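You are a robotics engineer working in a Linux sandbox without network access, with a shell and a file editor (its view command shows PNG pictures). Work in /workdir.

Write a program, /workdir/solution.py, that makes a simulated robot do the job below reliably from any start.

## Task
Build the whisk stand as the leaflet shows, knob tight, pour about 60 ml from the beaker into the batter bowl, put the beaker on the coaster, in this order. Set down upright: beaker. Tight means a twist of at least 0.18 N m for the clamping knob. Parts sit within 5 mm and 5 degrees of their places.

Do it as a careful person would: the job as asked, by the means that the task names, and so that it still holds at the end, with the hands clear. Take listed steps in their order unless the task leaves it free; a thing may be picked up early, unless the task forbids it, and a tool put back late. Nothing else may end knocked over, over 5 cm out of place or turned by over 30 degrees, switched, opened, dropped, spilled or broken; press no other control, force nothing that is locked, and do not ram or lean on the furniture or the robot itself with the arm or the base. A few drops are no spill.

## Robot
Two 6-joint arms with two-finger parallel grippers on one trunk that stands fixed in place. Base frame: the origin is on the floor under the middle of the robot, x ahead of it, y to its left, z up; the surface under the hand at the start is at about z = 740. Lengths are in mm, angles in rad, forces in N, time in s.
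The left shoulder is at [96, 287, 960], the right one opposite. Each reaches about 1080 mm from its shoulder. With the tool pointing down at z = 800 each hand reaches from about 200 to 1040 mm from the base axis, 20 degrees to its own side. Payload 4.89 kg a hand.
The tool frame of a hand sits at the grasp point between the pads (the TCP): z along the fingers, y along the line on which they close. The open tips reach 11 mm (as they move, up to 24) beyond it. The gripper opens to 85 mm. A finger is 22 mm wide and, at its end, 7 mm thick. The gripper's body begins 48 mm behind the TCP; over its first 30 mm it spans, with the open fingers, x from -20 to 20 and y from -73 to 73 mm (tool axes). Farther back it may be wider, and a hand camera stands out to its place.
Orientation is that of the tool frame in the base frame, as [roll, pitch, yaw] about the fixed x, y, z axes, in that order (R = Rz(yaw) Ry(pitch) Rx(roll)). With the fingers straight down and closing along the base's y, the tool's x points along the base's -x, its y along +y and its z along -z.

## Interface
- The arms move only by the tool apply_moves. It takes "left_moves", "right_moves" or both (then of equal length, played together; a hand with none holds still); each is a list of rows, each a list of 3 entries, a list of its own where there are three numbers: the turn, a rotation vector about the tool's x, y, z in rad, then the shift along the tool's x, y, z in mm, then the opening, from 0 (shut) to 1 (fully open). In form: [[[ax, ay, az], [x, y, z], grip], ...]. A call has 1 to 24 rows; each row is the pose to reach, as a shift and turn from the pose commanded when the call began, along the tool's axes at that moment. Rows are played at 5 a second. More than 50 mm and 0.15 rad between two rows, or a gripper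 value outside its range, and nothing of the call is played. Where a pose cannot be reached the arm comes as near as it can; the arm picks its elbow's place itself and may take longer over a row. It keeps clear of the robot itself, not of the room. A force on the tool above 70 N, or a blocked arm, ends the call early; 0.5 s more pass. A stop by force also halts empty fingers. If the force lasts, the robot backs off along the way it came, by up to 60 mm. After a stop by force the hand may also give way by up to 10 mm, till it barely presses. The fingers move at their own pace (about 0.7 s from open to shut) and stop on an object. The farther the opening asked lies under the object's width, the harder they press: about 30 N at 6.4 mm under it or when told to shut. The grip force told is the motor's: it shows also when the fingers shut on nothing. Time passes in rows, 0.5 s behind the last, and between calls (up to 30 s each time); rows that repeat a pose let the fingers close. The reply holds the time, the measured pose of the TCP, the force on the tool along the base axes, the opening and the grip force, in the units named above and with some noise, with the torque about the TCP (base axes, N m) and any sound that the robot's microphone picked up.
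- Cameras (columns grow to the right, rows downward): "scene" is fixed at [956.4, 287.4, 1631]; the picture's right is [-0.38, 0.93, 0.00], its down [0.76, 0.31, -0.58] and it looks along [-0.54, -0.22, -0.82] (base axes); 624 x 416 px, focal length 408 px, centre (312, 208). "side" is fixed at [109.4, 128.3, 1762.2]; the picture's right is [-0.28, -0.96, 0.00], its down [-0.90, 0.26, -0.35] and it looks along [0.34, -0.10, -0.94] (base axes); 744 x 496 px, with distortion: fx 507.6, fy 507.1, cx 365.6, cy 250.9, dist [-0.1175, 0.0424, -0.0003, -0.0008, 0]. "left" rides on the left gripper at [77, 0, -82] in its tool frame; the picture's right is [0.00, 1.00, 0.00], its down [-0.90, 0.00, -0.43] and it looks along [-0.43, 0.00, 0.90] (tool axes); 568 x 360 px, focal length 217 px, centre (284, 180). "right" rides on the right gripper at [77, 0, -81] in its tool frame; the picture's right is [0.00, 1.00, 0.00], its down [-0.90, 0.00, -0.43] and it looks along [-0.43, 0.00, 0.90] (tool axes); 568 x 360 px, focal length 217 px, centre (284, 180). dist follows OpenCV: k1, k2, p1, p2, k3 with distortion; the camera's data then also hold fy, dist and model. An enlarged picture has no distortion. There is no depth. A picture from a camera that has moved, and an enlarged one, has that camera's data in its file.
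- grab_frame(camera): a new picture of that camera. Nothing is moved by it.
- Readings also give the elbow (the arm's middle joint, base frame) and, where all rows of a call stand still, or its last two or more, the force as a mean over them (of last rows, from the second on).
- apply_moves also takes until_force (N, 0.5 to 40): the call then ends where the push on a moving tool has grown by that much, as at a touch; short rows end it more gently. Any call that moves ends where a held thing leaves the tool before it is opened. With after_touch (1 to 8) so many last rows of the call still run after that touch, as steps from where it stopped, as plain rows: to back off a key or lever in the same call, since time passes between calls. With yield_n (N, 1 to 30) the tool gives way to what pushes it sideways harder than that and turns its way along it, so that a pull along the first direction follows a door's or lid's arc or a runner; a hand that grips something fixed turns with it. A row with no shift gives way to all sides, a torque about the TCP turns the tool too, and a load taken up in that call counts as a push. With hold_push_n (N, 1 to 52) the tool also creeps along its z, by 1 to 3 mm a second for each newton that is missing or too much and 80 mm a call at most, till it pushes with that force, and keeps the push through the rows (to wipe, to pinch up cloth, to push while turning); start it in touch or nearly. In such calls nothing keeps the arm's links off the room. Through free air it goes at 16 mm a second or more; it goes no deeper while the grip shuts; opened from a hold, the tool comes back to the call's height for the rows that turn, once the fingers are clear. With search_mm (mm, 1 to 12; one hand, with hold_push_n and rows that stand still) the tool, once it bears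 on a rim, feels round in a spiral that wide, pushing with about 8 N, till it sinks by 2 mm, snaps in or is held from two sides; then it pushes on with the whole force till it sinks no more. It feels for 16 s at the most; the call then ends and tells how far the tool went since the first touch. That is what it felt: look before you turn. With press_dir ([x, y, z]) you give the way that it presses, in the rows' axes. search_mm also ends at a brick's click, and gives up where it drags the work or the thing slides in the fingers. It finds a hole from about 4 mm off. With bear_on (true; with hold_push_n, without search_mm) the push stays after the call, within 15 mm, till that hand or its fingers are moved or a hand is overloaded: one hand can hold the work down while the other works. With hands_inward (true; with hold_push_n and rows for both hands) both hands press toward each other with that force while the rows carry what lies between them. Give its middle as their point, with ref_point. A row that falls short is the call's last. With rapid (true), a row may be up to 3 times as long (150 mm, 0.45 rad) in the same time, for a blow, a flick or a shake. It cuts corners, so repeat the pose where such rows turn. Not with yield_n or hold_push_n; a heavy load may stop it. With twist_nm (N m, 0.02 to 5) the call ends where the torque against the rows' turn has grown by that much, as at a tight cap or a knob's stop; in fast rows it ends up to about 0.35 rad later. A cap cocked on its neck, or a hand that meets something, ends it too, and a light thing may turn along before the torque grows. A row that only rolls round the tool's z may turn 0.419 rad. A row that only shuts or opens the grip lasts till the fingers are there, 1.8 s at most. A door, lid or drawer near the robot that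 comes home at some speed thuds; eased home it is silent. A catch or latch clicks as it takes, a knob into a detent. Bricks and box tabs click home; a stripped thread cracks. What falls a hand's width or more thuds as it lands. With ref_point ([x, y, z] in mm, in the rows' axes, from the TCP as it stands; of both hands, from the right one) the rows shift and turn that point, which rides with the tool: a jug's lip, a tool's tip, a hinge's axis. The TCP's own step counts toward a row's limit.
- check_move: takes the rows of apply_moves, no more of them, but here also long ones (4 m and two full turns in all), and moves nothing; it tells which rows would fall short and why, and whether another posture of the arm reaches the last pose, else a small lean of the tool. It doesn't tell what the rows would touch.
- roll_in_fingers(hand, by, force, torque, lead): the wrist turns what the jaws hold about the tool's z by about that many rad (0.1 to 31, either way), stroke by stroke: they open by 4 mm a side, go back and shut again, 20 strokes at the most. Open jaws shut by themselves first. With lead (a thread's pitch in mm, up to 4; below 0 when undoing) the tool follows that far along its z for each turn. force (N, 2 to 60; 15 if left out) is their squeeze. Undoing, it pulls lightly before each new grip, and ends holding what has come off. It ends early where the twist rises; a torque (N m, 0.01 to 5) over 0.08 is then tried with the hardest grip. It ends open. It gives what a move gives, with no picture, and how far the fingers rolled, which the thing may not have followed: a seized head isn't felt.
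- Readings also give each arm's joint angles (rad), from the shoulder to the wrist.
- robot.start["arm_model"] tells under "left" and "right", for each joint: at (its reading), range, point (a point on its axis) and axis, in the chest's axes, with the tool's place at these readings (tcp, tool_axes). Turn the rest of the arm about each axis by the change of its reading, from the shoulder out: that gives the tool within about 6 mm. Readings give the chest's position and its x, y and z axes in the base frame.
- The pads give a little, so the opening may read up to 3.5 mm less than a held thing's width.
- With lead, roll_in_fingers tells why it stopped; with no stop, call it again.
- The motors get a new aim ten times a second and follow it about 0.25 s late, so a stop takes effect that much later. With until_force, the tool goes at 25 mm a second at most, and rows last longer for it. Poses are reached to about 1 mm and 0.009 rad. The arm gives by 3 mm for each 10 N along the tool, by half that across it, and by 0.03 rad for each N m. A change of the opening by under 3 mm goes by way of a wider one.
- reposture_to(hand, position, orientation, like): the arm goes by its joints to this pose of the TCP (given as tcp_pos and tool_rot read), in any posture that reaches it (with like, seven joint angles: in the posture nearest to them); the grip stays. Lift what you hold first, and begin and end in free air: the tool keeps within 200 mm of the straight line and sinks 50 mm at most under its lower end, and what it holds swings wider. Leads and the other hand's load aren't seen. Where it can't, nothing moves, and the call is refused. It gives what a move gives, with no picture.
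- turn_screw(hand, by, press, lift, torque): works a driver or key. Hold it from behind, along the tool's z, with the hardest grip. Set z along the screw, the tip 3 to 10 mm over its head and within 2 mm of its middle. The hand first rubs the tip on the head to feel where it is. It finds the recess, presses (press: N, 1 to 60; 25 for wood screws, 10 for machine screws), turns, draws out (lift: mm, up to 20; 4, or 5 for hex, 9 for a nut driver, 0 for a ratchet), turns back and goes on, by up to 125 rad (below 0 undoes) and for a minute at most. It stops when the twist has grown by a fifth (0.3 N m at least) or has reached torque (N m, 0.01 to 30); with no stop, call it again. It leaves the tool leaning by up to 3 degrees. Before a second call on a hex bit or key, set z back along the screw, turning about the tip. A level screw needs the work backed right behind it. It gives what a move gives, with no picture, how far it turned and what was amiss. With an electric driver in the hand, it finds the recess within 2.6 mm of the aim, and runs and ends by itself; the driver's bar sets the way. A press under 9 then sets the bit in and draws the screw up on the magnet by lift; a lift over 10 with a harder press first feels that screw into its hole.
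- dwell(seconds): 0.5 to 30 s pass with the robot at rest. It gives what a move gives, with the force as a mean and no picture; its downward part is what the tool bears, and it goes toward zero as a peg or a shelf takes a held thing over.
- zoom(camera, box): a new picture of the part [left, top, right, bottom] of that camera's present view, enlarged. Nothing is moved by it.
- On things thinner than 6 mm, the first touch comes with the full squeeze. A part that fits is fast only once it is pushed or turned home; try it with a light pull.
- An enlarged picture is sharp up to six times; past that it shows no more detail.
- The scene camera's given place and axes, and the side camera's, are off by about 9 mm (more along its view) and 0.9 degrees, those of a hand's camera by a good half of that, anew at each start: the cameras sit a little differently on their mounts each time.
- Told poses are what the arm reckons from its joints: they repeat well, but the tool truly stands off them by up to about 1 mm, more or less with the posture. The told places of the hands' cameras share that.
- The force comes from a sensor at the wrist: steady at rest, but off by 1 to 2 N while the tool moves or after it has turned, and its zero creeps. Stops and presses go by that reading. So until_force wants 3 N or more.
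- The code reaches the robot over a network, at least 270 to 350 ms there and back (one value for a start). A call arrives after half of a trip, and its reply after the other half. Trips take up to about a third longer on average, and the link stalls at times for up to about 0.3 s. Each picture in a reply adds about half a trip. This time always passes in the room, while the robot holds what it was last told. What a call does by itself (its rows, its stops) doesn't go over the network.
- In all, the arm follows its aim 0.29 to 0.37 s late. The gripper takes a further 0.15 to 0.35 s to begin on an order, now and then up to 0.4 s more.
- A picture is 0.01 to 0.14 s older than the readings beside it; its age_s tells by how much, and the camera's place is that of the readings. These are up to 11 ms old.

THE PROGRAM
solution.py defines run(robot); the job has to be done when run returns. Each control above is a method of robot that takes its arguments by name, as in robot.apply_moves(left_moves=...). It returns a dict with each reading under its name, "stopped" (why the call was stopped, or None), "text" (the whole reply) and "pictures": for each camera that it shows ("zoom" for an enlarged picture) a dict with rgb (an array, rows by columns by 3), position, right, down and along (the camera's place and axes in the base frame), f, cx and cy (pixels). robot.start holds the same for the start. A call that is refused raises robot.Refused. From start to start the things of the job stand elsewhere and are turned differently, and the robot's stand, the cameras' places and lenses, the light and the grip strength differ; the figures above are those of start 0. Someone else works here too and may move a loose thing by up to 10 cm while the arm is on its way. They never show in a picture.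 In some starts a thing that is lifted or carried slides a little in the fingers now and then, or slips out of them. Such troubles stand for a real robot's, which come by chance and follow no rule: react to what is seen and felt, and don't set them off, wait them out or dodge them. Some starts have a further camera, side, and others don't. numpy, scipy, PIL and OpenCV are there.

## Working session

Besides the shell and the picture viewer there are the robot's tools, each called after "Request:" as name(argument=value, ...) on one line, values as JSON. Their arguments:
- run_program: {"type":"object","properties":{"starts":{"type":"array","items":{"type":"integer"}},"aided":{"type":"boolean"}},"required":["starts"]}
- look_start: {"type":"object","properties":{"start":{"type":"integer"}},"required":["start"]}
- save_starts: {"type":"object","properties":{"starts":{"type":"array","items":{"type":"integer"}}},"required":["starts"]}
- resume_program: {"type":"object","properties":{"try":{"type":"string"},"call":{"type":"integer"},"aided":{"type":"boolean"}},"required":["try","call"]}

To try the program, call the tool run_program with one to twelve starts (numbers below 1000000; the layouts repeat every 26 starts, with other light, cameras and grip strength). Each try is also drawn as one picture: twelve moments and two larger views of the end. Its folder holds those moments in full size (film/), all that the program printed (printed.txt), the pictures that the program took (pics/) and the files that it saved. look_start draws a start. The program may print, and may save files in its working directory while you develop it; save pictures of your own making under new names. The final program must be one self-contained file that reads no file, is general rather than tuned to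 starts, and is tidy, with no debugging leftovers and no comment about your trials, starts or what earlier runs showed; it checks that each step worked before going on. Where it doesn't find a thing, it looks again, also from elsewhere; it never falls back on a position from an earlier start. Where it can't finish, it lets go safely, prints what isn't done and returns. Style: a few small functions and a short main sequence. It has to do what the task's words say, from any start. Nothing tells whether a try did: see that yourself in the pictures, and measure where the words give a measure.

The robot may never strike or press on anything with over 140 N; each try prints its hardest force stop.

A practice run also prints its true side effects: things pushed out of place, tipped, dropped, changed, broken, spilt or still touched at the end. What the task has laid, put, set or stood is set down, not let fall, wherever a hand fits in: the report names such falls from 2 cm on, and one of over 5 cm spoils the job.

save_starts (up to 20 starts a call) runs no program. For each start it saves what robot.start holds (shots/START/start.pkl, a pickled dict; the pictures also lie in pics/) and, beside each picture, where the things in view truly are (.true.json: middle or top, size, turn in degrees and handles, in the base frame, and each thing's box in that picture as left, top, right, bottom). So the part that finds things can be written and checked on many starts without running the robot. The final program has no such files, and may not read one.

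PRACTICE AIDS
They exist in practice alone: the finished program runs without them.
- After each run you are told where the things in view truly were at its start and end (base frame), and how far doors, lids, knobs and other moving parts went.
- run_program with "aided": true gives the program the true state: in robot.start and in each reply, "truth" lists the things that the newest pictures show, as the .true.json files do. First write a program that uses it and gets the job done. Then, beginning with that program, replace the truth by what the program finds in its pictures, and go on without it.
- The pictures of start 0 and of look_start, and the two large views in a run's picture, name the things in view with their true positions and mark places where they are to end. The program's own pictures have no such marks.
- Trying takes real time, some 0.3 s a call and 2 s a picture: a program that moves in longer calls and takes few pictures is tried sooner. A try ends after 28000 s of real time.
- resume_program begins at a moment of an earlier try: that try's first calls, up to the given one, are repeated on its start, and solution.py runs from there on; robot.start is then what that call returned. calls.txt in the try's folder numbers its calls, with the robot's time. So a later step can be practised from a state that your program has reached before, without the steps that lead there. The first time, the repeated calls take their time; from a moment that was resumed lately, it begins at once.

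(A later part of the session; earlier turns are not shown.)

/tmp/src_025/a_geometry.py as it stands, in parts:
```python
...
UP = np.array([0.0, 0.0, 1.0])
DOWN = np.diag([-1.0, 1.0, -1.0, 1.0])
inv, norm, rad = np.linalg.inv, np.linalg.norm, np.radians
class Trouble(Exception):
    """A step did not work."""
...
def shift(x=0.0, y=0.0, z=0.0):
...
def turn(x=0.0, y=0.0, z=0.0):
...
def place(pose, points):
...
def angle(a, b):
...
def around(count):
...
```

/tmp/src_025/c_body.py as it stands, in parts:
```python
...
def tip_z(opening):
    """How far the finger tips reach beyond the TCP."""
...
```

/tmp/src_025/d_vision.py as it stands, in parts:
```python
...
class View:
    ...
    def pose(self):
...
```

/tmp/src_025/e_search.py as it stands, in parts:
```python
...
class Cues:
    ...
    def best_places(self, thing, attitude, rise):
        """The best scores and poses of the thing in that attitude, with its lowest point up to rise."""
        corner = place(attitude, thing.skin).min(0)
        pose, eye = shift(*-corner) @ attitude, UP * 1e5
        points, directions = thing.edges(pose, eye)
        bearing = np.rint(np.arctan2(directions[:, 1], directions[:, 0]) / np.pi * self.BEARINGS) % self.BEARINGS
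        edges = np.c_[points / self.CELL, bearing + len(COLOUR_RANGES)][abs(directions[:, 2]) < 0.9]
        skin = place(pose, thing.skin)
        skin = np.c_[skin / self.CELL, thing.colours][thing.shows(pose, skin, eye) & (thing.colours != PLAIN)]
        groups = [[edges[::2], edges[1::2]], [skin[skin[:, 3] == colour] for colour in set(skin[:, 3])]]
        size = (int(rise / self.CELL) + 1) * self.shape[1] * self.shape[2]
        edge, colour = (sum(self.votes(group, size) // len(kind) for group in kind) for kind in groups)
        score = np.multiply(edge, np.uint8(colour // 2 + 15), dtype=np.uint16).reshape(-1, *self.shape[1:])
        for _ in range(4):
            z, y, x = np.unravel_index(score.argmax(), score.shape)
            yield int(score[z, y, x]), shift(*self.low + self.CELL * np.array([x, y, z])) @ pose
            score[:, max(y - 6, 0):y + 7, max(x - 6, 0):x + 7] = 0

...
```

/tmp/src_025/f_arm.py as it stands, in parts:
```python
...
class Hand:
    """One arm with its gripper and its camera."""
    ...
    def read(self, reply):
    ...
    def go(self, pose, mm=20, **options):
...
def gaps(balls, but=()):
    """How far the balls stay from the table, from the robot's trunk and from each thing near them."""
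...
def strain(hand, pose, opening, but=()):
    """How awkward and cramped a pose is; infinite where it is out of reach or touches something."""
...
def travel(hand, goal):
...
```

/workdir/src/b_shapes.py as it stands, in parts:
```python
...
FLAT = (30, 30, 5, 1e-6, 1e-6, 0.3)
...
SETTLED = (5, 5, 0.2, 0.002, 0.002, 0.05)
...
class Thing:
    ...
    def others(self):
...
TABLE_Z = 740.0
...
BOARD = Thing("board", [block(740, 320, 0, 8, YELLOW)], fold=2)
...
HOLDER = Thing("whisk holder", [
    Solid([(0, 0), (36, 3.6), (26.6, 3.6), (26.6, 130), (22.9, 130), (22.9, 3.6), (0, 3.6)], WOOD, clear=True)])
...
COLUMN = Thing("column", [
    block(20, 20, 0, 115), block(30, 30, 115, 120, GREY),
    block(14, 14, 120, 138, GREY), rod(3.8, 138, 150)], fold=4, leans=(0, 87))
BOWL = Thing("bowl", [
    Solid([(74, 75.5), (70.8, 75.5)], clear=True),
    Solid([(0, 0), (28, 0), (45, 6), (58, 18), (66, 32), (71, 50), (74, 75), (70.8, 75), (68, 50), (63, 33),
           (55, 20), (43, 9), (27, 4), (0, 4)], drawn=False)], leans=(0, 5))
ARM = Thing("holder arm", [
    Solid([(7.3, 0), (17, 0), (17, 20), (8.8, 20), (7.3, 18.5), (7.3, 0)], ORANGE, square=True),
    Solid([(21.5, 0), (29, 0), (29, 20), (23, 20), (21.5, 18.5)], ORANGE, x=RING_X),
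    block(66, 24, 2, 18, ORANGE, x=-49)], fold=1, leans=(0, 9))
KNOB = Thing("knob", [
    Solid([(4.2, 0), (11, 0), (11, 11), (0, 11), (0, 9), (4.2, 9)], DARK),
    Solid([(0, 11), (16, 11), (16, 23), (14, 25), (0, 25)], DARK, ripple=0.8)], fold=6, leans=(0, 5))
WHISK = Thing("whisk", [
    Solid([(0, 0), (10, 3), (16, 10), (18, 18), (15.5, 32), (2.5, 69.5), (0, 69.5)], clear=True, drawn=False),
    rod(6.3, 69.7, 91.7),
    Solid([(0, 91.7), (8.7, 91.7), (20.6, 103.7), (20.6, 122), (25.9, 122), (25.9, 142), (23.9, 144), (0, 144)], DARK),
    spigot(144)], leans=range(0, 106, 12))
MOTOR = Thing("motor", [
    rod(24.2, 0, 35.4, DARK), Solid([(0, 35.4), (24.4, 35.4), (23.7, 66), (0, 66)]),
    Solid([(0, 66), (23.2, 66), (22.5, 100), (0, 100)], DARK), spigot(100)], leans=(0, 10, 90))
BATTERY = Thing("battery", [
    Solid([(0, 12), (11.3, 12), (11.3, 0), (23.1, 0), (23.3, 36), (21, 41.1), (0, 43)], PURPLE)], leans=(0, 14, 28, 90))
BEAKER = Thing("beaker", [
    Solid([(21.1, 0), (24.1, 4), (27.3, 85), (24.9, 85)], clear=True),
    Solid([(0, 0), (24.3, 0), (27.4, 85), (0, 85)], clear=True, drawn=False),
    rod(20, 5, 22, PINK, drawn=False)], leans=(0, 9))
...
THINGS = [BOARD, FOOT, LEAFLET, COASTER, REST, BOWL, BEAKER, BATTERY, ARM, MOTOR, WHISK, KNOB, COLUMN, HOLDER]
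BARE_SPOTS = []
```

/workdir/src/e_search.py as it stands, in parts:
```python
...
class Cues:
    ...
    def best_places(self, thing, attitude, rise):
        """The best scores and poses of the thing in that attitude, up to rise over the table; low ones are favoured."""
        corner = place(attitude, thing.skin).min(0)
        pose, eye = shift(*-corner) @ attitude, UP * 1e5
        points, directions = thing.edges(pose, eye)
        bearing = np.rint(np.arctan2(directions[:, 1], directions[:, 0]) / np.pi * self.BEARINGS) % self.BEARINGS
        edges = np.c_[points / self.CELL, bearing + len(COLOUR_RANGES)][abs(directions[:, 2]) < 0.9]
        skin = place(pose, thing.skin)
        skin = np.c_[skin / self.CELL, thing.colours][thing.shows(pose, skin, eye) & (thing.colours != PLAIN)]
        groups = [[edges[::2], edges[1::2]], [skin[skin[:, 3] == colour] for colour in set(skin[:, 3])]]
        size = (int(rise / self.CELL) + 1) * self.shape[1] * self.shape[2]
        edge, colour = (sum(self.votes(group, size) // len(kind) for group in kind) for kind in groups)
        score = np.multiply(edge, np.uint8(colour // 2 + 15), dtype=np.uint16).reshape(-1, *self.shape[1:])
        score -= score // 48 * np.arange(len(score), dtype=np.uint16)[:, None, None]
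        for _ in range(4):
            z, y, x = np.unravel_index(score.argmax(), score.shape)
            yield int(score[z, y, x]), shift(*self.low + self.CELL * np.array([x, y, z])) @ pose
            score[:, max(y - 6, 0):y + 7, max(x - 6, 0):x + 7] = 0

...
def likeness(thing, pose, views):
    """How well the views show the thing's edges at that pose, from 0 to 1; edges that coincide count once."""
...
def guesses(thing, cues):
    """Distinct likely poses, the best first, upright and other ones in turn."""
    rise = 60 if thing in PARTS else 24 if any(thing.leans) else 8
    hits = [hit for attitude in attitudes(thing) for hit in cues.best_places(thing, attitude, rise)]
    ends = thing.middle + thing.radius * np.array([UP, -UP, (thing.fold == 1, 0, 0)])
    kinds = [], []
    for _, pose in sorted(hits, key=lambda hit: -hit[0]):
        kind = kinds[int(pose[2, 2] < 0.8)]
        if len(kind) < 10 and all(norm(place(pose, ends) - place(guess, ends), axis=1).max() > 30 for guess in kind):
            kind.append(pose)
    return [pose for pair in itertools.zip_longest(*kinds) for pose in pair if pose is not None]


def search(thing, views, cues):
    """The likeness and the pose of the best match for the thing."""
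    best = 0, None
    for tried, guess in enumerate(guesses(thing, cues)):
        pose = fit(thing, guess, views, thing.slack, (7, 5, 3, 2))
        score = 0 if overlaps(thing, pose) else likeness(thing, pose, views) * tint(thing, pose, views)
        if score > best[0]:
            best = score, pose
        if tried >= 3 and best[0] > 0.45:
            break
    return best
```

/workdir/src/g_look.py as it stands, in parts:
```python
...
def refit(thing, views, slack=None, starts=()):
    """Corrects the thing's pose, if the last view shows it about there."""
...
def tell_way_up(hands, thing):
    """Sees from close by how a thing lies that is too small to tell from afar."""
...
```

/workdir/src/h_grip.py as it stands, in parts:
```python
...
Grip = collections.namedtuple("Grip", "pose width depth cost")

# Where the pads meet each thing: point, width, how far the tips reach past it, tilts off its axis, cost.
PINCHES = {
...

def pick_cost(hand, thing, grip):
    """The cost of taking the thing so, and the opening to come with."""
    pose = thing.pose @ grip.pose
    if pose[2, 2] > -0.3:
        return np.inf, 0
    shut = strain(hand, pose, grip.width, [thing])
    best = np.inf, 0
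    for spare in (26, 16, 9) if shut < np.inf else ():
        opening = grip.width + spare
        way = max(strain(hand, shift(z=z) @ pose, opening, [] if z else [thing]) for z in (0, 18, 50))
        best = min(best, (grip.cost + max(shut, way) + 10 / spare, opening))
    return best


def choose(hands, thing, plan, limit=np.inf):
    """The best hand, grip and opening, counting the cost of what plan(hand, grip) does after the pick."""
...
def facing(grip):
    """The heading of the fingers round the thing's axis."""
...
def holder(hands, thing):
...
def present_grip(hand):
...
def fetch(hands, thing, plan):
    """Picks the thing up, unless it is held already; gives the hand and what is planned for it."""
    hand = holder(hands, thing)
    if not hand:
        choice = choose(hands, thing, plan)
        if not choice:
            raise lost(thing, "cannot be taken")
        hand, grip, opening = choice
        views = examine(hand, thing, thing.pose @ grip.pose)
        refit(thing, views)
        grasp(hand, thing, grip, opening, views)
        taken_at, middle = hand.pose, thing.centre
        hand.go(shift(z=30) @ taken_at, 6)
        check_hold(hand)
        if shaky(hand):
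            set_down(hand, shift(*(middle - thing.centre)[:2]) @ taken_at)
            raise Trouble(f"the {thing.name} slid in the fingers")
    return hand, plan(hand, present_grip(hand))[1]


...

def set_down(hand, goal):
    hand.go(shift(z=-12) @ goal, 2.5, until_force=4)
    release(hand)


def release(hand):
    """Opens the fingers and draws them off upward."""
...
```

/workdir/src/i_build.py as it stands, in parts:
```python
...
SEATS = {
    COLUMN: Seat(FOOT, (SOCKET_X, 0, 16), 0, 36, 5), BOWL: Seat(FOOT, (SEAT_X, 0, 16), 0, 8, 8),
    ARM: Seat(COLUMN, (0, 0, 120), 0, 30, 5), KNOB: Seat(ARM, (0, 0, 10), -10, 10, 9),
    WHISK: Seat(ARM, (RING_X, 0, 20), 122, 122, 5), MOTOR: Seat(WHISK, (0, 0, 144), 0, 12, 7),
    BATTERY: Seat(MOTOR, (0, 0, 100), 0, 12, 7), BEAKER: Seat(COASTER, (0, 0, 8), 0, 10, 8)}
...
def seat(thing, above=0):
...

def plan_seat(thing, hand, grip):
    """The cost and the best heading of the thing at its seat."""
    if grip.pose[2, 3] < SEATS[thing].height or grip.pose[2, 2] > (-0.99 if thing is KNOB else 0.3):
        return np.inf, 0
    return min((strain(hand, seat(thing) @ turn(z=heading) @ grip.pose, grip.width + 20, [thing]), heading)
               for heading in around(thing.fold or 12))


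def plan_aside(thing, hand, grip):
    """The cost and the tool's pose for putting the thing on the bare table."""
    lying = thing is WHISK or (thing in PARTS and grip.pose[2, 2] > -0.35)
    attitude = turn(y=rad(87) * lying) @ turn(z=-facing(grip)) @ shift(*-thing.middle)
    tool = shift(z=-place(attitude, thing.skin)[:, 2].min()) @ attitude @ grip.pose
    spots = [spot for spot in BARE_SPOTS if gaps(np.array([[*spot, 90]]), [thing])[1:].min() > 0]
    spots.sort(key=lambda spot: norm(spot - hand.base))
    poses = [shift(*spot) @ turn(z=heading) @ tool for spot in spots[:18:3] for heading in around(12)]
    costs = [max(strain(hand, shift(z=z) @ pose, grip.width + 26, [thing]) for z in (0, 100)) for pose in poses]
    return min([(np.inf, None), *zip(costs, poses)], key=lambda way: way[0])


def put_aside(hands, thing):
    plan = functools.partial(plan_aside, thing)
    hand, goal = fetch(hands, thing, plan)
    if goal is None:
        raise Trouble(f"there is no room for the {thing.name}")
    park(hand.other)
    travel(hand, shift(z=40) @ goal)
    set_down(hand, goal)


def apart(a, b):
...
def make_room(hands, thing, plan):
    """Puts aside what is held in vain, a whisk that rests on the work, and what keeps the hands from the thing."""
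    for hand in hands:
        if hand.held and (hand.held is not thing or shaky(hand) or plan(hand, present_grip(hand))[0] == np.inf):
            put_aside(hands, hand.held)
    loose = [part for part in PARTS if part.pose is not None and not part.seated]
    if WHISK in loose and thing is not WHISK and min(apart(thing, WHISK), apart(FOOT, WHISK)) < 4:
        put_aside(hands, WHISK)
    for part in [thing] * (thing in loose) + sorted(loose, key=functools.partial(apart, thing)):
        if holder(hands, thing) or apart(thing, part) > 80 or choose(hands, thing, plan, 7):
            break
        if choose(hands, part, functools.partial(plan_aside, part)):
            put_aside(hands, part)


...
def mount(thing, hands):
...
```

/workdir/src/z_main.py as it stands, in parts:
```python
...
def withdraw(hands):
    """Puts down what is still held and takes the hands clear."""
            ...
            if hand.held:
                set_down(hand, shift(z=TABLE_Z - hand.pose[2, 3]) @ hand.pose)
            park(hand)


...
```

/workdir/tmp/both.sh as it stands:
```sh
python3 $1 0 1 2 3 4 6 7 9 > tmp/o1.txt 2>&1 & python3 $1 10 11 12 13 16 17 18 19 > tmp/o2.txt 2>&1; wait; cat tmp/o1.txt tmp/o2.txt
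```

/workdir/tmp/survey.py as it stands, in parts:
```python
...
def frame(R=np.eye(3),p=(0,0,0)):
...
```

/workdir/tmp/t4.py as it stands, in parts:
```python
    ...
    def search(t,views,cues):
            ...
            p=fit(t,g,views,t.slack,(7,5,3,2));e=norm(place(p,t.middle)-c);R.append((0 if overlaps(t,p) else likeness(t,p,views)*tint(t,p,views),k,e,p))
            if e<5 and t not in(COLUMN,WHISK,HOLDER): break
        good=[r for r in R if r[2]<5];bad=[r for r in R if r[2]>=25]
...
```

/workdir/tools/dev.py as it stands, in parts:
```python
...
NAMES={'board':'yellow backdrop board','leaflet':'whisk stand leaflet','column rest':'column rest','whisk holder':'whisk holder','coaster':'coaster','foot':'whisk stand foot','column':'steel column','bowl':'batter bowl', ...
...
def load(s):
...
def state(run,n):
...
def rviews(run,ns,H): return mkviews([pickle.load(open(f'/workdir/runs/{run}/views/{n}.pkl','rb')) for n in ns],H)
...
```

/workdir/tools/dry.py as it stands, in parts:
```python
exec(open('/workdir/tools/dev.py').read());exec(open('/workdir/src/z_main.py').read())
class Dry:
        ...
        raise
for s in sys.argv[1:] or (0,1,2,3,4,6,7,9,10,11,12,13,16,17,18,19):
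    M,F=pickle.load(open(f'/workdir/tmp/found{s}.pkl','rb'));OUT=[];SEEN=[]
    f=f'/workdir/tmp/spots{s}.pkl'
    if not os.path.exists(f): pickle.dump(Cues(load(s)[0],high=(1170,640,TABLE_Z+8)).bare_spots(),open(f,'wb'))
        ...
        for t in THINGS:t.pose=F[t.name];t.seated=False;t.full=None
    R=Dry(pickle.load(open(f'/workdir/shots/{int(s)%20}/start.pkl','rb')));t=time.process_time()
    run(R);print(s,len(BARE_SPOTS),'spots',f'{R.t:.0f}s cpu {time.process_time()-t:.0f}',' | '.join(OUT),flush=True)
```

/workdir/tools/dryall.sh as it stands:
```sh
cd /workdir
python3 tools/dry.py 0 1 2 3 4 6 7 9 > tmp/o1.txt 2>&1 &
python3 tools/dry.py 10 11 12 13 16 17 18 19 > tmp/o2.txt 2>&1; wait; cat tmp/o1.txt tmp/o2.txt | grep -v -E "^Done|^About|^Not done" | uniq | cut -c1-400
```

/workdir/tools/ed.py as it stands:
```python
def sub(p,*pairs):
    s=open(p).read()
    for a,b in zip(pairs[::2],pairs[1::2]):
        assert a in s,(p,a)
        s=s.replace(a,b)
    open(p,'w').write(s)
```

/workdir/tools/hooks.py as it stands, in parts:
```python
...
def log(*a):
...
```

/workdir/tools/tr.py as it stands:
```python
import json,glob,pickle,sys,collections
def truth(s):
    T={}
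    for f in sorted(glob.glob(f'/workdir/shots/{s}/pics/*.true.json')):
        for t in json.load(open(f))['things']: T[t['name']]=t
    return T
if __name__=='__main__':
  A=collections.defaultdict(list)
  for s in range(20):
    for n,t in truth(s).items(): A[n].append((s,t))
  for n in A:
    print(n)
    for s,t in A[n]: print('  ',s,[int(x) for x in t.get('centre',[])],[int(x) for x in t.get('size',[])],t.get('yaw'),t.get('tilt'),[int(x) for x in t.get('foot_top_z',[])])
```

View /workdir/tmp/a.png

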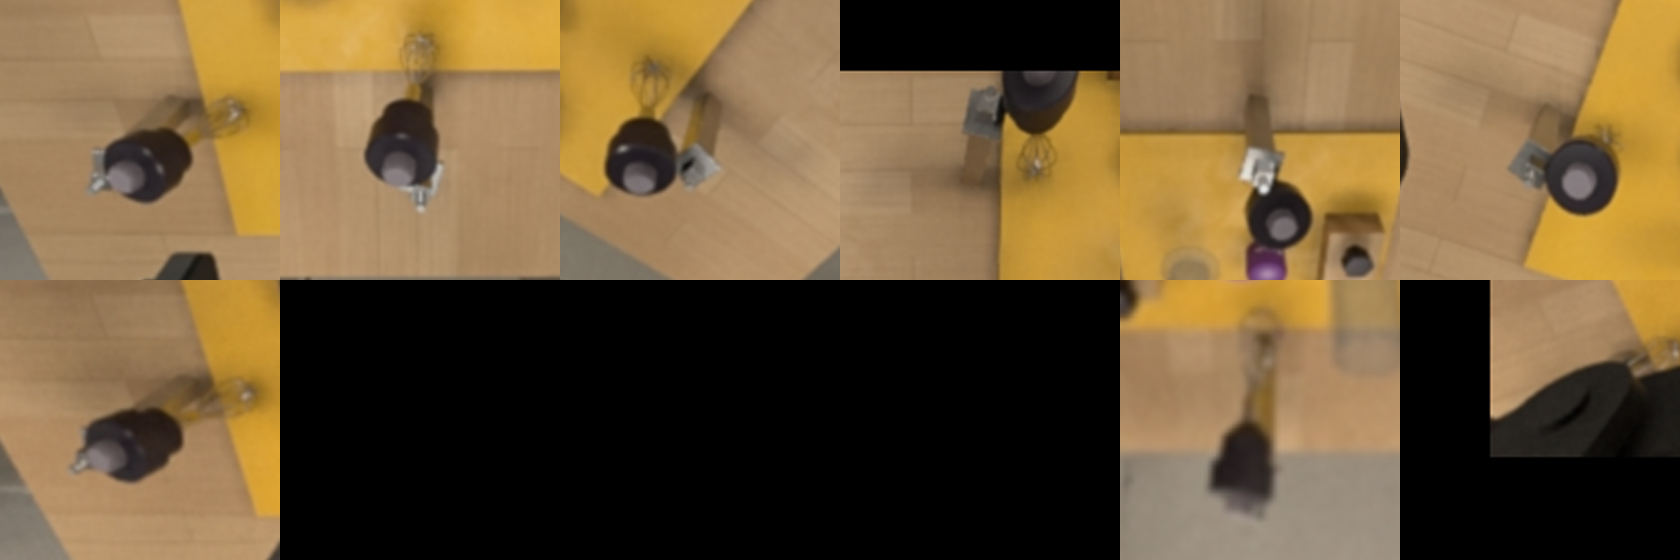

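```bash
cd /workdir && python3 - <<'E'
exec(open('tools/ed.py').read())
sub('src/e_search.py','''        score -= score // 48 * np.arange(len(score), dtype=np.uint16)[:, None, None]
        for _ in range(4):''','''        for _ in range(30 if attitude[2, 2] > 0.99 else 6):''',
'up to rise over the table; low ones are favoured."""','with its lowest point up to rise."""',
'len(kind) < 10','len(kind) < 45','best[0] > 0.45','best[0] > 0.42')
sub('tmp/t4.py','if e<5 and t not in(COLUMN,WHISK,HOLDER): break','if e<7: break','r[2]<5','r[2]<7')
E
time bash tmp/both.sh tmp/t4.py
```

```text
0: bowl#0 aker#0 tery#0  arm#0 otor#0 hisk#1(0.50/0.12) knob#0 lumn#0 lder#0
1: bowl#0 aker#0 tery#0  arm#0 otor#0 hisk#5(0.46/0.19) knob#0 lumn#0 lder#0
2: bowl#0 aker#0 tery#0  arm#0 otor#0 hisk#5(0.54/0.20) knob#0 lumn#0 lder#0
3: bowl#0 aker#0 tery#0  arm#0 otor#0 hisk#0 knob#0 lumn#0 lder#0
4: bowl#0 aker#0 tery#0  arm#0 otor#0 hisk#1(0.58/0.18) knob#0 lumn#0 lder#0
6: bowl#0 aker#0 tery#0  arm#0 otor#3(0.75/0.22) hisk#0 knob#0 lumn#3(0.61/0.21) lder#0
7: bowl#0 aker#0 tery#0  arm#0 otor#3(0.63/0.12) hisk#1(0.47/0.10) knob#0 lumn#0 lder#0
9: bowl#0 aker#0 tery#0  arm#0 otor#3(0.71/0.16) hisk#11(0.49/0.24) knob#0 lumn#3(0.59/0.19) lder#0
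10: bowl#0 aker#0 tery#0  arm#0 otor#0 hisk#1(0.53/0.09) knob#0 lumn#0 lder#0
11: bowl#0 aker#0 tery#0  arm#0 otor#0 hisk#1(0.47/0.16) knob#0 lumn#0 lder#0
12: bowl#0 aker#0 tery#0  arm#0 otor#0 hisk#11(0.56/0.29) knob#0 lumn#0 lder#0
13: bowl#0 aker#0 tery#0  arm#0 otor#0 hisk#1(0.50/0.13) knob#0 lumn#1(0.63/0.17) lder#0
16: bowl#0 aker#0 tery#0  arm#0 otor#1(0.63/0.22) hisk#0 knob#0 lumn#36(0.44/0.22) lder#0
17: bowl#0 aker#0 tery#0  arm#0 otor#0 hisk#1(0.47/0.13) knob#0 lumn#0 lder#0
18: bowl#0 aker#0 tery#0  arm#0 otor#0 hisk#9(0.51/0.24) knob#0 lumn#0 lder#0
19: bowl#0 aker#0 tery#0  arm#0 otor#3(0.68/0.13) hisk#1(0.51/0.06) knob#0 lumn#1(0.58/0.15) lder#0
real	3m45.928s
user	7m9.365s
sys	0m5.092s
```

```bash
cd /workdir && cat > tmp/r1.py <<'E'
# replay refits; with W=1 the attitude search on the knob's and battery's pairs of close views
exec(open('/workdir/tools/dev.py').read())
import re
cv2.setNumThreads(1)
stat=collections.defaultdict(list);W='W' in os.environ
for r in sys.argv[1:]:
    L=open(f'/workdir/runs/{r}/log.txt').read().splitlines()
    for i,l in enumerate(L[:-2]):
        m=re.match(r'   fit (.*?) v(\[.*?\])',l)
        if not m or 'check_hold' in L[i+1]+L[i+2] or 'err' not in l: continue
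        ns=eval(m[2]);t={t.name:t for t in THINGS}[m[1]]
        if W and (t not in(KNOB,BATTERY) or len(ns)!=2): continue
        H=state(r,ns[-1]-1);V=rviews(r,ns,H)
        if t.pose is None: continue
        g=pickle.load(open(f'/workdir/runs/{r}/state/{ns[-1]}.pkl','rb')).get('truth',{}).get(NAMES[t.name])
        if not g: continue
        kind='base' if len(ns)==1 else 'seat' if 'check_seat' in L[i+1] else 'pick%d'%len(ns);t0=time.process_time()
        try:
            if W: examine=lambda *a:V;overhead=lambda *a:(0,0);tell_way_up(0,t)
            else: refit(t,V,SETTLED if kind=='base' else FLAT if kind=='seat' and t is not ARM else None)
        except Trouble as e: print(r,ns,e);continue
        e=t.centre-g['centre'];dt=np.degrees(angle(t.pose[:3,2],UP))-g['tilt'];lk=likeness(t,t.pose,V[-1:])
        stat[t.name,kind].append((norm(e),abs(dt),lk,time.process_time()-t0))
        if norm(e)>4 or abs(dt)>3.5 or lk<.32 or (W and g['tilt']>30): print(r,ns,t.name,kind,e,f'dt {dt:.1f}/{g["tilt"]} like {lk:.2f}',flush=True)
for k in sorted(stat): a=np.array(stat[k]);print(*k,len(a),'mean',a.mean(0),'max',a.max(0)[:2],'minlike',a[:,2].min().round(2))
E
python3 tmp/r1.py $(cd runs; ls -d 025*) > tmp/o1.txt & W=1 python3 tmp/r1.py $(cd runs; ls -d 025*) > tmp/o2.txt; wait; cat tmp/o1.txt; echo; cat tmp/o2.txt
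```

```text
025_start13 [158, 160] knob pick2 [ 1.44  1.95 -0.72] dt -34.8/70 like 0.28
025_start13 [158, 160, 162] the knob is not where it was
025_start13 [193, 195] knob pick2 [-0.24  1.55 -4.02] dt -54.3/70 like 0.31
025_start13 [193, 195, 197] the knob is not where it was
025_start13 [226, 229] knob pick2 [3.29 4.52 5.65] dt -44.9/70 like 0.29
025_start13 [226, 229, 231] knob pick3 [-0.56  0.4  -0.11] dt -10.7/70 like 0.28
025_start13 [260, 263] knob pick2 [ 0.82  2.37 -3.61] dt -63.9/70 like 0.34
025_start13 [260, 263, 265] the knob is not where it was
025_start16 [329, 331] beaker pick2 [  0.22  -0.31 -10.02] dt 0.2/0 like 0.28
025_start17 [211, 213, 215] the battery is not where it was
025_start19 [31, 32] column pick2 [ 0.4   2.72 -5.49] dt 2.9/87 like 0.77
025_start9 [45, 48] column pick2 [-2.12  1.8  -4.38] dt 2.1/87 like 0.72
025_start9 [218] holder arm base [-1.8  -3.04  2.03] dt 0.0/0 like 0.40
025_start9 [283, 285, 287] the battery is not where it was
025_start9 [376, 378] beaker pick2 [  0.51   0.36 -17.5 ] dt 1.5/0 like 0.28
025_start9 [423, 425] beaker pick2 [  0.94   0.09 -16.47] dt 4.1/0 like 0.29
battery pick2 10 mean [1.65 0.21 0.57 0.46] max [2.29 0.39] minlike 0.55
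battery pick3 8 mean [1.62 0.21 0.55 0.7 ] max [2.28 0.37] minlike 0.45
battery seat 6 mean [1.8  0.83 0.59 0.52] max [2.57 1.  ] minlike 0.56
beaker pick2 13 mean [4.96 0.65 0.54 0.52] max [17.52  4.05] minlike 0.28
beaker pick3 10 mean [2.19 0.19 0.57 0.77] max [3.86 0.44] minlike 0.48
beaker seat 5 mean [2.1  0.   0.65 0.51] max [3.67 0.  ] minlike 0.61
bowl pick2 11 mean [0.96 0.49 0.75 0.48] max [1.59 0.92] minlike 0.65
bowl pick3 11 mean [0.92 0.47 0.75 0.71] max [1.56 0.93] minlike 0.69
bowl seat 8 mean [0.93 0.   0.75 0.56] max [1.41 0.  ] minlike 0.7
coaster base 5 mean [1.72 1.19 0.54 0.23] max [3.54 2.23] minlike 0.39
coaster pick2 2 mean [1.37 1.2  0.71 0.41] max [1.41 1.69] minlike 0.69
column base 15 mean [0.97 0.4  0.41 0.52] max [1.49 0.93] minlike 0.33
column pick2 8 mean [2.23 1.08 0.56 0.77] max [6.14 2.87] minlike 0.36
column pick3 8 mean [1.17 0.26 0.53 1.12] max [1.73 0.45] minlike 0.34
column seat 8 mean [1.53 0.   0.5  0.96] max [2.52 0.  ] minlike 0.38
foot base 16 mean [1.22 0.07 0.64 0.66] max [2.45 0.28] minlike 0.49
holder arm base 7 mean [1.82 0.29 0.55 0.66] max [4.08 0.98] minlike 0.37
holder arm pick2 10 mean [1.8  0.26 0.62 0.99] max [3.1  0.66] minlike 0.42
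holder arm pick3 10 mean [1.53 0.19 0.69 1.41] max [2.64 0.46] minlike 0.65
holder arm seat 9 mean [1.09 0.49 0.7  1.07] max [2.22 0.6 ] minlike 0.66
knob pick2 13 mean [ 2.49 15.41  0.48  0.5 ] max [ 7.95 63.95] minlike 0.28
knob pick3 10 mean [1.36 1.24 0.46 0.72] max [ 2.25 10.66] minlike 0.28
knob seat 6 mean [1.15 0.17 0.57 0.61] max [1.5 1. ] minlike 0.45
motor base 6 mean [2.08 0.85 0.59 0.46] max [3.72 0.99] minlike 0.51
motor pick2 6 mean [1.68 0.24 0.69 0.74] max [2.66 0.36] minlike 0.64
motor pick3 6 mean [1.65 0.34 0.68 1.19] max [2.67 0.56] minlike 0.66
motor seat 6 mean [1.48 1.   0.56 0.88] max [2.16 1.  ] minlike 0.51
whisk base 6 mean [1.6  0.97 0.58 0.48] max [2.34 0.98] minlike 0.45
whisk pick2 12 mean [1.28 0.27 0.59 0.76] max [2.25 0.87] minlike 0.48
whisk pick3 12 mean [1.29 0.25 0.6  1.15] max [2.43 0.68] minlike 0.48
whisk seat 7 mean [1.44 1.   0.62 0.82] max [2.32 1.  ] minlike 0.55

025_start13 [158, 160] knob pick2 [0.6  1.69 2.47] dt -0.1/70 like 0.47
025_start13 [193, 195] knob pick2 [-0.45  0.98  0.94] dt 0.1/70 like 0.53
025_start13 [226, 229] knob pick2 [-0.73  0.11  0.19] dt 0.0/70 like 0.55
025_start13 [260, 263] knob pick2 [-0.44  1.13  0.52] dt -0.0/70 like 0.49
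battery pick2 10 mean [1.65 0.21 0.57 3.09] max [2.29 0.39] minlike 0.55
battery seat 6 mean [1.8  0.21 0.62 3.75] max [2.59 0.38] minlike 0.59
knob pick2 13 mean [1.52 0.19 0.55 3.22] max [3.05 1.01] minlike 0.47
knob seat 6 mean [1.16 0.27 0.57 4.03] max [1.53 0.46] minlike 0.46
```

```bash
cd /workdir && python3 - <<'E'
exec(open('tools/ed.py').read())
sub('src/h_grip.py','''        taken_at, middle = hand.pose, thing.centre
        hand.go(shift(z=30) @ taken_at, 6)
''','''        taken_from = thing.pose
        hand.go(shift(z=30) @ hand.pose, 6)
''','set_down(hand, shift(*(middle - thing.centre)[:2]) @ taken_at)','set_down(hand, taken_from)',
'''def set_down(hand, goal):
    hand.go(shift(z=-12) @ goal, 2.5, until_force=4)
    release(hand)
''','''def set_down(hand, pose):
    """Lowers the held thing until it rests at about that pose, and lets go."""
    thing = hand.held
    x, y, z = place(pose - hand.pose @ hand.hold, thing.middle)
    hand.go(shift(x, y) @ hand.pose, until_force=8)
    hand.go(shift(z=z - 25) @ hand.pose, 3, until_force=4)
    release(hand)
    thing.pose = pose
''')
sub('src/i_build.py','''    """The cost and the tool's pose for putting the thing on the bare table."""''','''    """The cost of putting the thing on the bare table, and its pose there."""''',
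'''    tool = shift(z=-place(attitude, thing.skin)[:, 2].min()) @ attitude @ grip.pose
''','''    resting = shift(z=-place(attitude, thing.skin)[:, 2].min()) @ attitude
''','turn(z=heading) @ tool for spot','turn(z=heading) @ resting for spot',
'''    costs = [max(strain(hand, shift(z=z) @ pose, grip.width + 26, [thing]) for z in (0, 100)) for pose in poses]
''','''    costs = [max(strain(hand, shift(z=z) @ pose @ grip.pose, grip.width + 20, [thing]) for z in (0, 100)) for pose in poses]
''','travel(hand, shift(z=40) @ goal)','travel(hand, shift(z=40) @ goal @ inv(hand.hold))')
sub('src/z_main.py','set_down(hand, shift(z=TABLE_Z - hand.pose[2, 3]) @ hand.pose)','set_down(hand, shift(z=TABLE_Z - hand.pose[2, 3]) @ hand.pose @ hand.hold)')
sub('tools/dry.py','for s in sys.argv[1:] or','for s in () if "LIB" in globals() else sys.argv[1:] or')
E
cat > tmp/d2.py <<'E'
# dry planning for a part that has fallen somewhere near its place
LIB=1;exec(open('/workdir/tools/dry.py').read())
t={t.name:t for t in THINGS}[os.environ['T']]
for s in sys.argv[1:]:
  for lean in eval(os.environ['L']):
    M,F=pickle.load(open(f'/workdir/tmp/found{s}.pkl','rb'));OUT=[];SEEN=[];rng=np.random.default_rng(int(s)*1000+lean)
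    BARE_SPOTS[:]=pickle.load(open(f'/workdir/tmp/spots{s}.pkl','rb'))
    for x in THINGS:x.pose=F[x.name];x.seated=False
    for x in list(SEATS)[:list(SEATS).index(t)]: x.pose=seat(x);x.seated=True
    c=t.centre
    while True:
        p=shift(*c[:2]+rng.normal(size=2)*45,880)@turn(z=rng.uniform(0,6.3))@turn(x=rad(lean))@shift(*-t.middle)
        while gaps(np.pad(place(p,t.skin),((0,0),(0,1))),[t]).min()>.5: p=shift(z=-.5)@p
        z=place(p,t.skin)[:,2].min();q=np.r_[place(p,t.middle)[:2],z,0]
        if min(abs(z-k) for k in(740,748,764,784))<1.5 and gaps(q[None],[t]).min()<2: break
    t.pose=p;near=min((round(apart(o,t)),o.name) for o in t.others() if o is not BOARD)
    R=Dry(pickle.load(open(f'/workdir/shots/{int(s)%20}/start.pkl','rb')));t0=time.process_time()
    hands=Hand(R,'right'),Hand(R,'left');hands[0].other,hands[1].other=hands[::-1]
    try: mount(t,hands);ok='ok'
    except Trouble as e: ok='FAIL '+str(e)
    print(s,lean,q[:3].round(),near,ok,f'cpu {time.process_time()-t0:.0f}',' | '.join(k for k,_ in itertools.groupby(OUT)),flush=True)
E
bash tmp/both.sh tmp/t1.py | grep -o "^[0-9]* \|[a-z]* [0-9.]*([0-9,]*)!!\|[a-z]* NONE" | tr '\n' ' '; echo; T=knob L=70,180 bash tmp/both.sh tmp/d2.py
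```

```text
Still running in the background as job /tmp/bash_jobs.1000/25e4f6abb023 (pid 5810).
```

```bash
cat /tmp/bash_jobs.1000/25e4f6abb023/std{out,err}
```

```text
0    eaker 0.61(3,0)!! 1    2    3    4    6    7    eaker 0.53(3,1)!! whisk 0.46(4,3)!! 9    10    11    12    whisk 0.56(3,0)!! 13    arm 0.47(7,1)!! 16    17    18    eaker 0.57(3,1)!! 19    
0 70 [ 361. -201.  749.] (4, 'column rest') FAIL the knob cannot be taken cpu 7 NO knob | moto:r t45 1.5+0.7 cpu3 | NO knob
0 180 [ 531. -210.  748.] (58, 'whisk holder') FAIL the knob cannot be taken cpu 8 NO knob | knob:r t140 5.1+1.2 cpu3 | NO knob | knob:r t125 4.5+0.9 | NO knob
1 70 [ 291. -291.  740.] (21, 'column rest') FAIL the knob cannot be taken cpu 1 NO knob
1 180 [ 427. -281.  748.] (21, 'column rest') FAIL the knob cannot be taken cpu 5 NO knob | knob:r t140 6.2+1.2 | NO knob | knob:r t125 4.6+0.9 | NO knob
2 70 [ 333. -164.  785.] (0, 'column rest') FAIL the knob cannot be taken cpu 5 NO knob | whis:r t75 1.5+0.5 | NO knob
2 180 [ 337. -205.  785.] (0, 'column rest') FAIL the knob cannot be taken cpu 8 NO knob | whis:r t75 1.4+0.5 | NO knob | moto:r t45 1.4+0.7 | NO knob
3 70 [ 354. -283.  785.] (0, 'column rest') ok cpu 6 NO knob | knob:r t25 2.0+0.7 | knob:r t0 1.1+0.6
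3 180 [ 356. -281.  785.] (0, 'column rest') FAIL the knob cannot be taken cpu 17 NO knob | knob:l t140 4.9+1.2 cpu6 | knob:l t140 4.9+1.2 cpu7 | NO knob | knob:l t125 4.6+1.0 | NO knob
4 70 [ 458. -198.  749.] (17, 'column rest') ok cpu 5 NO knob | knob:r t25 2.3+0.7 | knob:r t0 1.1+0.6
4 180 [ 540. -160.  748.] (25, 'column rest') FAIL the knob cannot be taken cpu 6 NO knob | knob:r t125 5.6+0.9 | NO knob | knob:r t125 4.5+0.9 | NO knob
6 70 [ 338. -295.  785.] (0, 'column rest') ok cpu 2 knob:r t0 2.5+0.6
6 180 [ 324. -305.  784.] (0, 'column rest') ok cpu 15 NO knob | knob:r t125 5.3+1.0 cpu5 | NO knob | knob:r t40 2.2+0.9 | knob:r t0 1.1+0.6
7 70 [ 476. -280.  749.] (18, 'column rest') ok cpu 5 NO knob | knob:l t55 2.4+1.2 | knob:l t0 1.8+0.6
7 180 [ 375. -268.  748.] (4, 'column rest') ok cpu 5 NO knob | knob:r t125 6.5+1.0 | NO knob | knob:r t55 2.0+1.3 | knob:r t0 1.8+0.6
9 70 [ 403. -276.  749.] (43, 'column rest') ok cpu 6 NO knob | knob:r t40 2.2+0.9 | knob:r t0 1.1+0.6
9 180 [ 399. -206.  785.] (0, 'column rest') ok cpu 17 NO knob | knob:r t140 4.8+1.2 cpu6 | knob:r t140 4.8+1.2 cpu7 | NO knob | knob:r t55 1.9+1.2 | knob:r t0 1.1+0.6
10 70 [ 405. -302.  749.] (13, 'column rest') ok cpu 6 NO knob | knob:l t55 1.9+1.2 | knob:l t0 2.2+0.6
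10 180 [ 258. -224.  740.] (51, 'battery') FAIL the knob cannot be taken cpu 6 NO knob | knob:l t140 5.5+1.2 | NO knob | knob:l t125 4.5+1.0 | NO knob
11 70 [ 314. -194.  785.] (0, 'column rest') ok cpu 8 NO knob | knob:r t25 2.6+0.7 | knob:r t0 1.2+0.6
11 180 [ 374. -261.  748.] (18, 'column rest') FAIL the knob cannot be taken cpu 5 NO knob | knob:r t140 7.5+1.2 | NO knob | knob:r t125 4.5+0.9 | NO knob
12 70 [ 472. -244.  785.] (0, 'column rest') ok cpu 6 NO knob | knob:l t55 1.6+1.2 | knob:l t0 1.5+0.6
12 180 [ 412. -175.  748.] (2, 'column rest') ok cpu 6 NO knob | knob:r t140 6.8+1.2 | NO knob | knob:l t40 3.1+0.9 | knob:l t0 1.5+0.6
13 70 [ 325. -250.  785.] (0, 'column rest') ok cpu 2 knob:r t0 4.2+0.6
13 180 [ 352. -208.  748.] (5, 'column rest') ok cpu 6 NO knob | knob:r t140 8.8+1.2 | NO knob | knob:r t55 4.1+1.2 | knob:r t0 1.1+0.6
16 70 [340. -69. 740.] (26, 'column rest') ok cpu 9 NO knob | knob:l t40 2.2+1.1 cpu2 | knob:r t0 1.9+0.6
16 180 [477. -46. 748.] (15, 'battery') FAIL the knob cannot be taken cpu 7 NO knob | batt:r t0 1.2+0.5 cpu2 | batt:r t0 1.2+0.5 | NO knob
17 70 [ 487. -344.  749.] (19, 'column rest') ok cpu 6 whis:r t90 5.1+0.5 | NO knob | knob:r t25 2.3+0.7 | knob:r t0 1.1+0.6
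17 180 [ 472. -275.  784.] (0, 'column rest') FAIL the knob cannot be taken cpu 18 whis:r t90 5.1+0.5 | NO knob | knob:l t140 4.7+1.2 cpu6 | knob:l t140 4.7+1.2 cpu7 | NO knob | knob:l t125 4.5+0.9 | NO knob
18 70 [ 409. -284.  749.] (3, 'column rest') FAIL the knob cannot be taken cpu 1 NO knob
18 180 [ 386. -290.  740.] (28, 'column rest') ok cpu 6 NO knob | knob:l t140 6.6+1.2 | NO knob | knob:l t55 4.2+1.2 | knob:l t0 1.5+0.6
19 70 [ 363. -297.  785.] (0, 'column rest') ok cpu 1 knob:r t0 2.2+0.6
19 180 [ 357. -354.  784.] (0, 'column rest') ok cpu 12 NO knob | knob:r t125 5.2+1.0 cpu4 | NO knob | knob:r t55 3.0+1.2 | knob:r t0 1.1+0.6
```

```bash
cd /workdir && python3 - <<'E'
exec(open('tools/ed.py').read())
s=open('src/h_grip.py').read()
a=s.index('# Where the pads meet each');b=s.index('def pick_cost')
s=s[:a]+'''# Where the pads meet a thing, its width there, how far the tips reach past that point, and in degrees the
# fingers' tilts off its axis and their twists; the costly ones serve to free a thing or to turn it over.
Pinch = collections.namedtuple("Pinch", "point width depth tilts cost twists", defaults=[(0, 180)])
PINCHES = {
    COLUMN: [Pinch((0, 0, 129), 14, 7, [0], 0, [0]), Pinch((0, 0, 78), 20, 2.5, [45, 60], 0.3),
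             Pinch((0, 0, 55), 20, 4, [60, 75], 1), Pinch((0, 0, 90), 20, 6, [90], 1)],
    BOWL: [Pinch((0, 70.5, 64), 4.4, 11, [0], 0)],
    ARM: [Pinch((-3, 0, 11), 34, 7, [0], 0, [0]), Pinch((-45, 0, 11), 24, 7, [0], 0.7, [0]),
          Pinch((0, 0, 13), 34, 4, [20, 40], 1), Pinch((-55, 0, 13), 24, 4, [20, 40], 1.5)],
    KNOB: [Pinch((0, 0, 18), 30, 8, [0], 0, [0]), Pinch((0, 0, 18), 30, 6, [25, 40, 55], 0.3),
           Pinch((0, 0, 18), 30, 6, [80], 3), Pinch((0, 0, 11), 30, 5, [125, 140], 3),
           Pinch((0, 0, 12.5), 25, 5, [90], 4, [-90, 90]), Pinch((0, 0, 16), 30, 4, [180], 6, [0])],
    WHISK: [Pinch((0, 0, 135), 51.8, 9, [0], 0, [0]), Pinch((0, 0, 136), 51.8, 6, [30, 45, 60, 75], 0.3),
            Pinch((0, 0, 136), 51.8, 15, [90], 0.3), Pinch((0, 0, 79), 12.6, 8, [90], 3)],
    MOTOR: [Pinch((0, 0, 56), 48, 15, [45, 60, 75, 90], 0), Pinch((0, 0, 105), 22, 4, [0], 3, [0])],
    BATTERY: [Pinch((0, 0, 26), 46.6, 12, [0, 25, 45], 0), Pinch((0, 0, 22), 46.6, 14, [65, 90], 0.3),
              Pinch((0, 0, 20), 46.6, 12, [125, 140], 3), Pinch((0, 0, 20), 46.6, 12, [180], 6, [0]),
              Pinch((0, 0, 21.5), 43, 10, [90], 6, [-90, 90])],
    BEAKER: [Pinch((0, 0, 62), 53, 20, [52, 60], 0, [0])]}


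def grips(thing):
    """The ways to hold a thing, as poses of the tool in its frame."""
    sky = np.arctan2(thing.pose[2, 1], thing.pose[2, 0])
    headings = around(max(thing.fold, 2)) if thing in (COLUMN, ARM) else sky + around(24)
    for point, width, depth, tilts, cost, twists in PINCHES[thing]:
        for heading, tilt, twist in itertools.product(headings, rad(tilts), rad(twists)):
            lean = turn(x=-0.18) if thing is BOWL else turn(y=-tilt)
            spot = shift(*point) @ turn(z=heading) if thing is ARM else turn(z=heading) @ shift(*point)
            seen_end_on = twist > 0 and thing in (COLUMN, MOTOR)
            tool = spot @ lean @ turn(z=twist) @ DOWN @ shift(z=depth - tip_z(width))
            yield Grip(tool, width, depth, cost + seen_end_on)


'''+s[b:]
open('src/h_grip.py','w').write(s)
s=open('src/i_build.py').read()
a=s.index('def plan_seat');b=s.index('def put_aside')
s=s[:a]+'''def plan_seat(thing, hand, grip):
    """The cost and the best heading of the thing at its seat."""
    too_low = grip.pose[2, 3] < SEATS[thing].height or abs(grip.pose[2, 1]) > 0.7
    if too_low or angle(grip.pose[:3, 2], -UP) > (0.15 if thing is KNOB else 1.9):
        return np.inf, 0
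    return min((strain(hand, seat(thing) @ turn(z=heading) @ grip.pose, grip.width + 20, [thing]), heading)
               for heading in around(thing.fold or 12))


def plan_aside(thing, hand, grip):
    """The cost of putting the thing on the bare table, as near upright as the grip allows, and its pose there."""
    def cost(frame):
        from_behind = [turn(z=np.pi)] * (thing is KNOB and lean > 0)
        return max(strain(hand, frame @ way @ resting @ grip.pose, grip.width + 20, [thing])
                   for way in [shift(), shift(z=100), *from_behind])

    lean = next(lean for lean in rad([87 * (thing is WHISK), 87, 180]) if angle(grip.pose[:3, 2], -UP) < lean + 1.2)
    attitude = turn(y=lean) @ turn(z=-facing(grip)) @ shift(*-thing.middle)
    resting = shift(z=-place(attitude, thing.skin)[:, 2].min()) @ attitude
    spots = sorted(BARE_SPOTS, key=lambda spot: norm(spot - hand.base))
    spots = itertools.islice((spot for spot in spots if gaps(np.array([[*spot, 90]]), [thing])[1:].min() > 0), 0, 18, 3)
    frames = [shift(*spot) @ turn(z=heading) for spot in spots for heading in around(12)]
    return min([(cost(frame), frame @ resting) for frame in frames], key=lambda way: way[0], default=(np.inf, None))


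'''+s[b:]
open('src/i_build.py','w').write(s)
sub('src/i_build.py','''    plan = functools.partial(plan_aside, thing)
    hand, goal = fetch(hands, thing, plan)
    if goal is None:
        raise Trouble(f"there is no room for the {thing.name}")
''','''    hand, goal = fetch(hands, thing, functools.partial(plan_aside, thing))
''','''    for part in [thing] * (thing in loose) + sorted(loose, key=functools.partial(apart, thing)):
        if holder(hands, thing) or apart(thing, part) > 80 or choose(hands, thing, plan, 7):
            break
        if choose(hands, part, functools.partial(plan_aside, part)):
            put_aside(hands, part)
''','''    for limit in (7, 10, 14, 20):
        if holder(hands, thing) or choose(hands, thing, plan, limit):
            return
        for part in sorted(loose, key=functools.partial(apart, thing)):
            if apart(thing, part) < 80 and choose(hands, part, functools.partial(plan_aside, part)):
                put_aside(hands, part)
                break
''','''and what keeps the hands from the thing."""''','''and the thing or its neighbours until it can be taken."""''')
sub('src/h_grip.py','''    return hand, plan(hand, present_grip(hand))[1]
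''','''    cost, way = plan(hand, present_grip(hand))
    if cost == np.inf:
        raise Trouble(f"there is no room for the {thing.name} as it is held")
    return hand, way
''')
E
T=knob L=70,180 bash tmp/both.sh tmp/d2.py | sed 's/NO knob | //g'
```

```text
Traceback (most recent call last):
  File "/workdir/tmp/d2.py", line 19, in <module>
    try: mount(t,hands);ok='ok'
         ~~~~~^^^^^^^^^
  File "/workdir/src/i_build.py", line 161, in mount
    make_room(hands, thing, plan)
    ~~~~~~~~~^^^^^^^^^^^^^^^^^^^^
  File "/workdir/src/i_build.py", line 67, in make_room
    if apart(thing, part) < 80 and choose(hands, part, functools.partial(plan_aside, part)):
                                   ~~~~~~^^^^^^^^^^^^^^^^^^^^^^^^^^^^^^^^^^^^^^^^^^^^^^^^^^
  File "<string>", line 23, in choose
  File "/workdir/src/h_grip.py", line 58, in choose
    total = cost + plan(hand, grip)[0] if cost + 0.5 < least else np.inf
                   ~~~~^^^^^^^^^^^^
  File "/workdir/src/i_build.py", line 41, in plan_aside
    return min([(cost(frame), frame @ resting) for frame in frames], key=lambda way: way[0], default=(np.inf, None))
                 ~~~~^^^^^^^
  File "/workdir/src/i_build.py", line 31, in cost
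    from_behind = [turn(z=np.pi)] * (thing is KNOB and lean > 0)
                  ~~~~~~~~~~~~~~~~^~~~~~~~~~~~~~~~~~~~~~~~~~~~~~
TypeError: can't multiply sequence by non-int of type 'numpy.bool'
Traceback (most recent call last):
  File "/workdir/tmp/d2.py", line 19, in <module>
    try: mount(t,hands);ok='ok'
         ~~~~~^^^^^^^^^
  File "/workdir/src/i_build.py", line 161, in mount
    make_room(hands, thing, plan)
    ~~~~~~~~~^^^^^^^^^^^^^^^^^^^^
  File "/workdir/src/i_build.py", line 67, in make_room
    if apart(thing, part) < 80 and choose(hands, part, functools.partial(plan_aside, part)):
                                   ~~~~~~^^^^^^^^^^^^^^^^^^^^^^^^^^^^^^^^^^^^^^^^^^^^^^^^^^
  File "<string>", line 23, in choose
  File "/workdir/src/h_grip.py", line 58, in choose
    total = cost + plan(hand, grip)[0] if cost + 0.5 < least else np.inf
                   ~~~~^^^^^^^^^^^^
  File "/workdir/src/i_build.py", line 41, in plan_aside
    return min([(cost(frame), frame @ resting) for frame in frames], key=lambda way: way[0], default=(np.inf, None))
                 ~~~~^^^^^^^
  File "/workdir/src/i_build.py", line 31, in cost
    from_behind = [turn(z=np.pi)] * (thing is KNOB and lean > 0)
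                  ~~~~~~~~~~~~~~~~^~~~~~~~~~~~~~~~~~~~~~~~~~~~~~
TypeError: can't multiply sequence by non-int of type 'numpy.bool'
```

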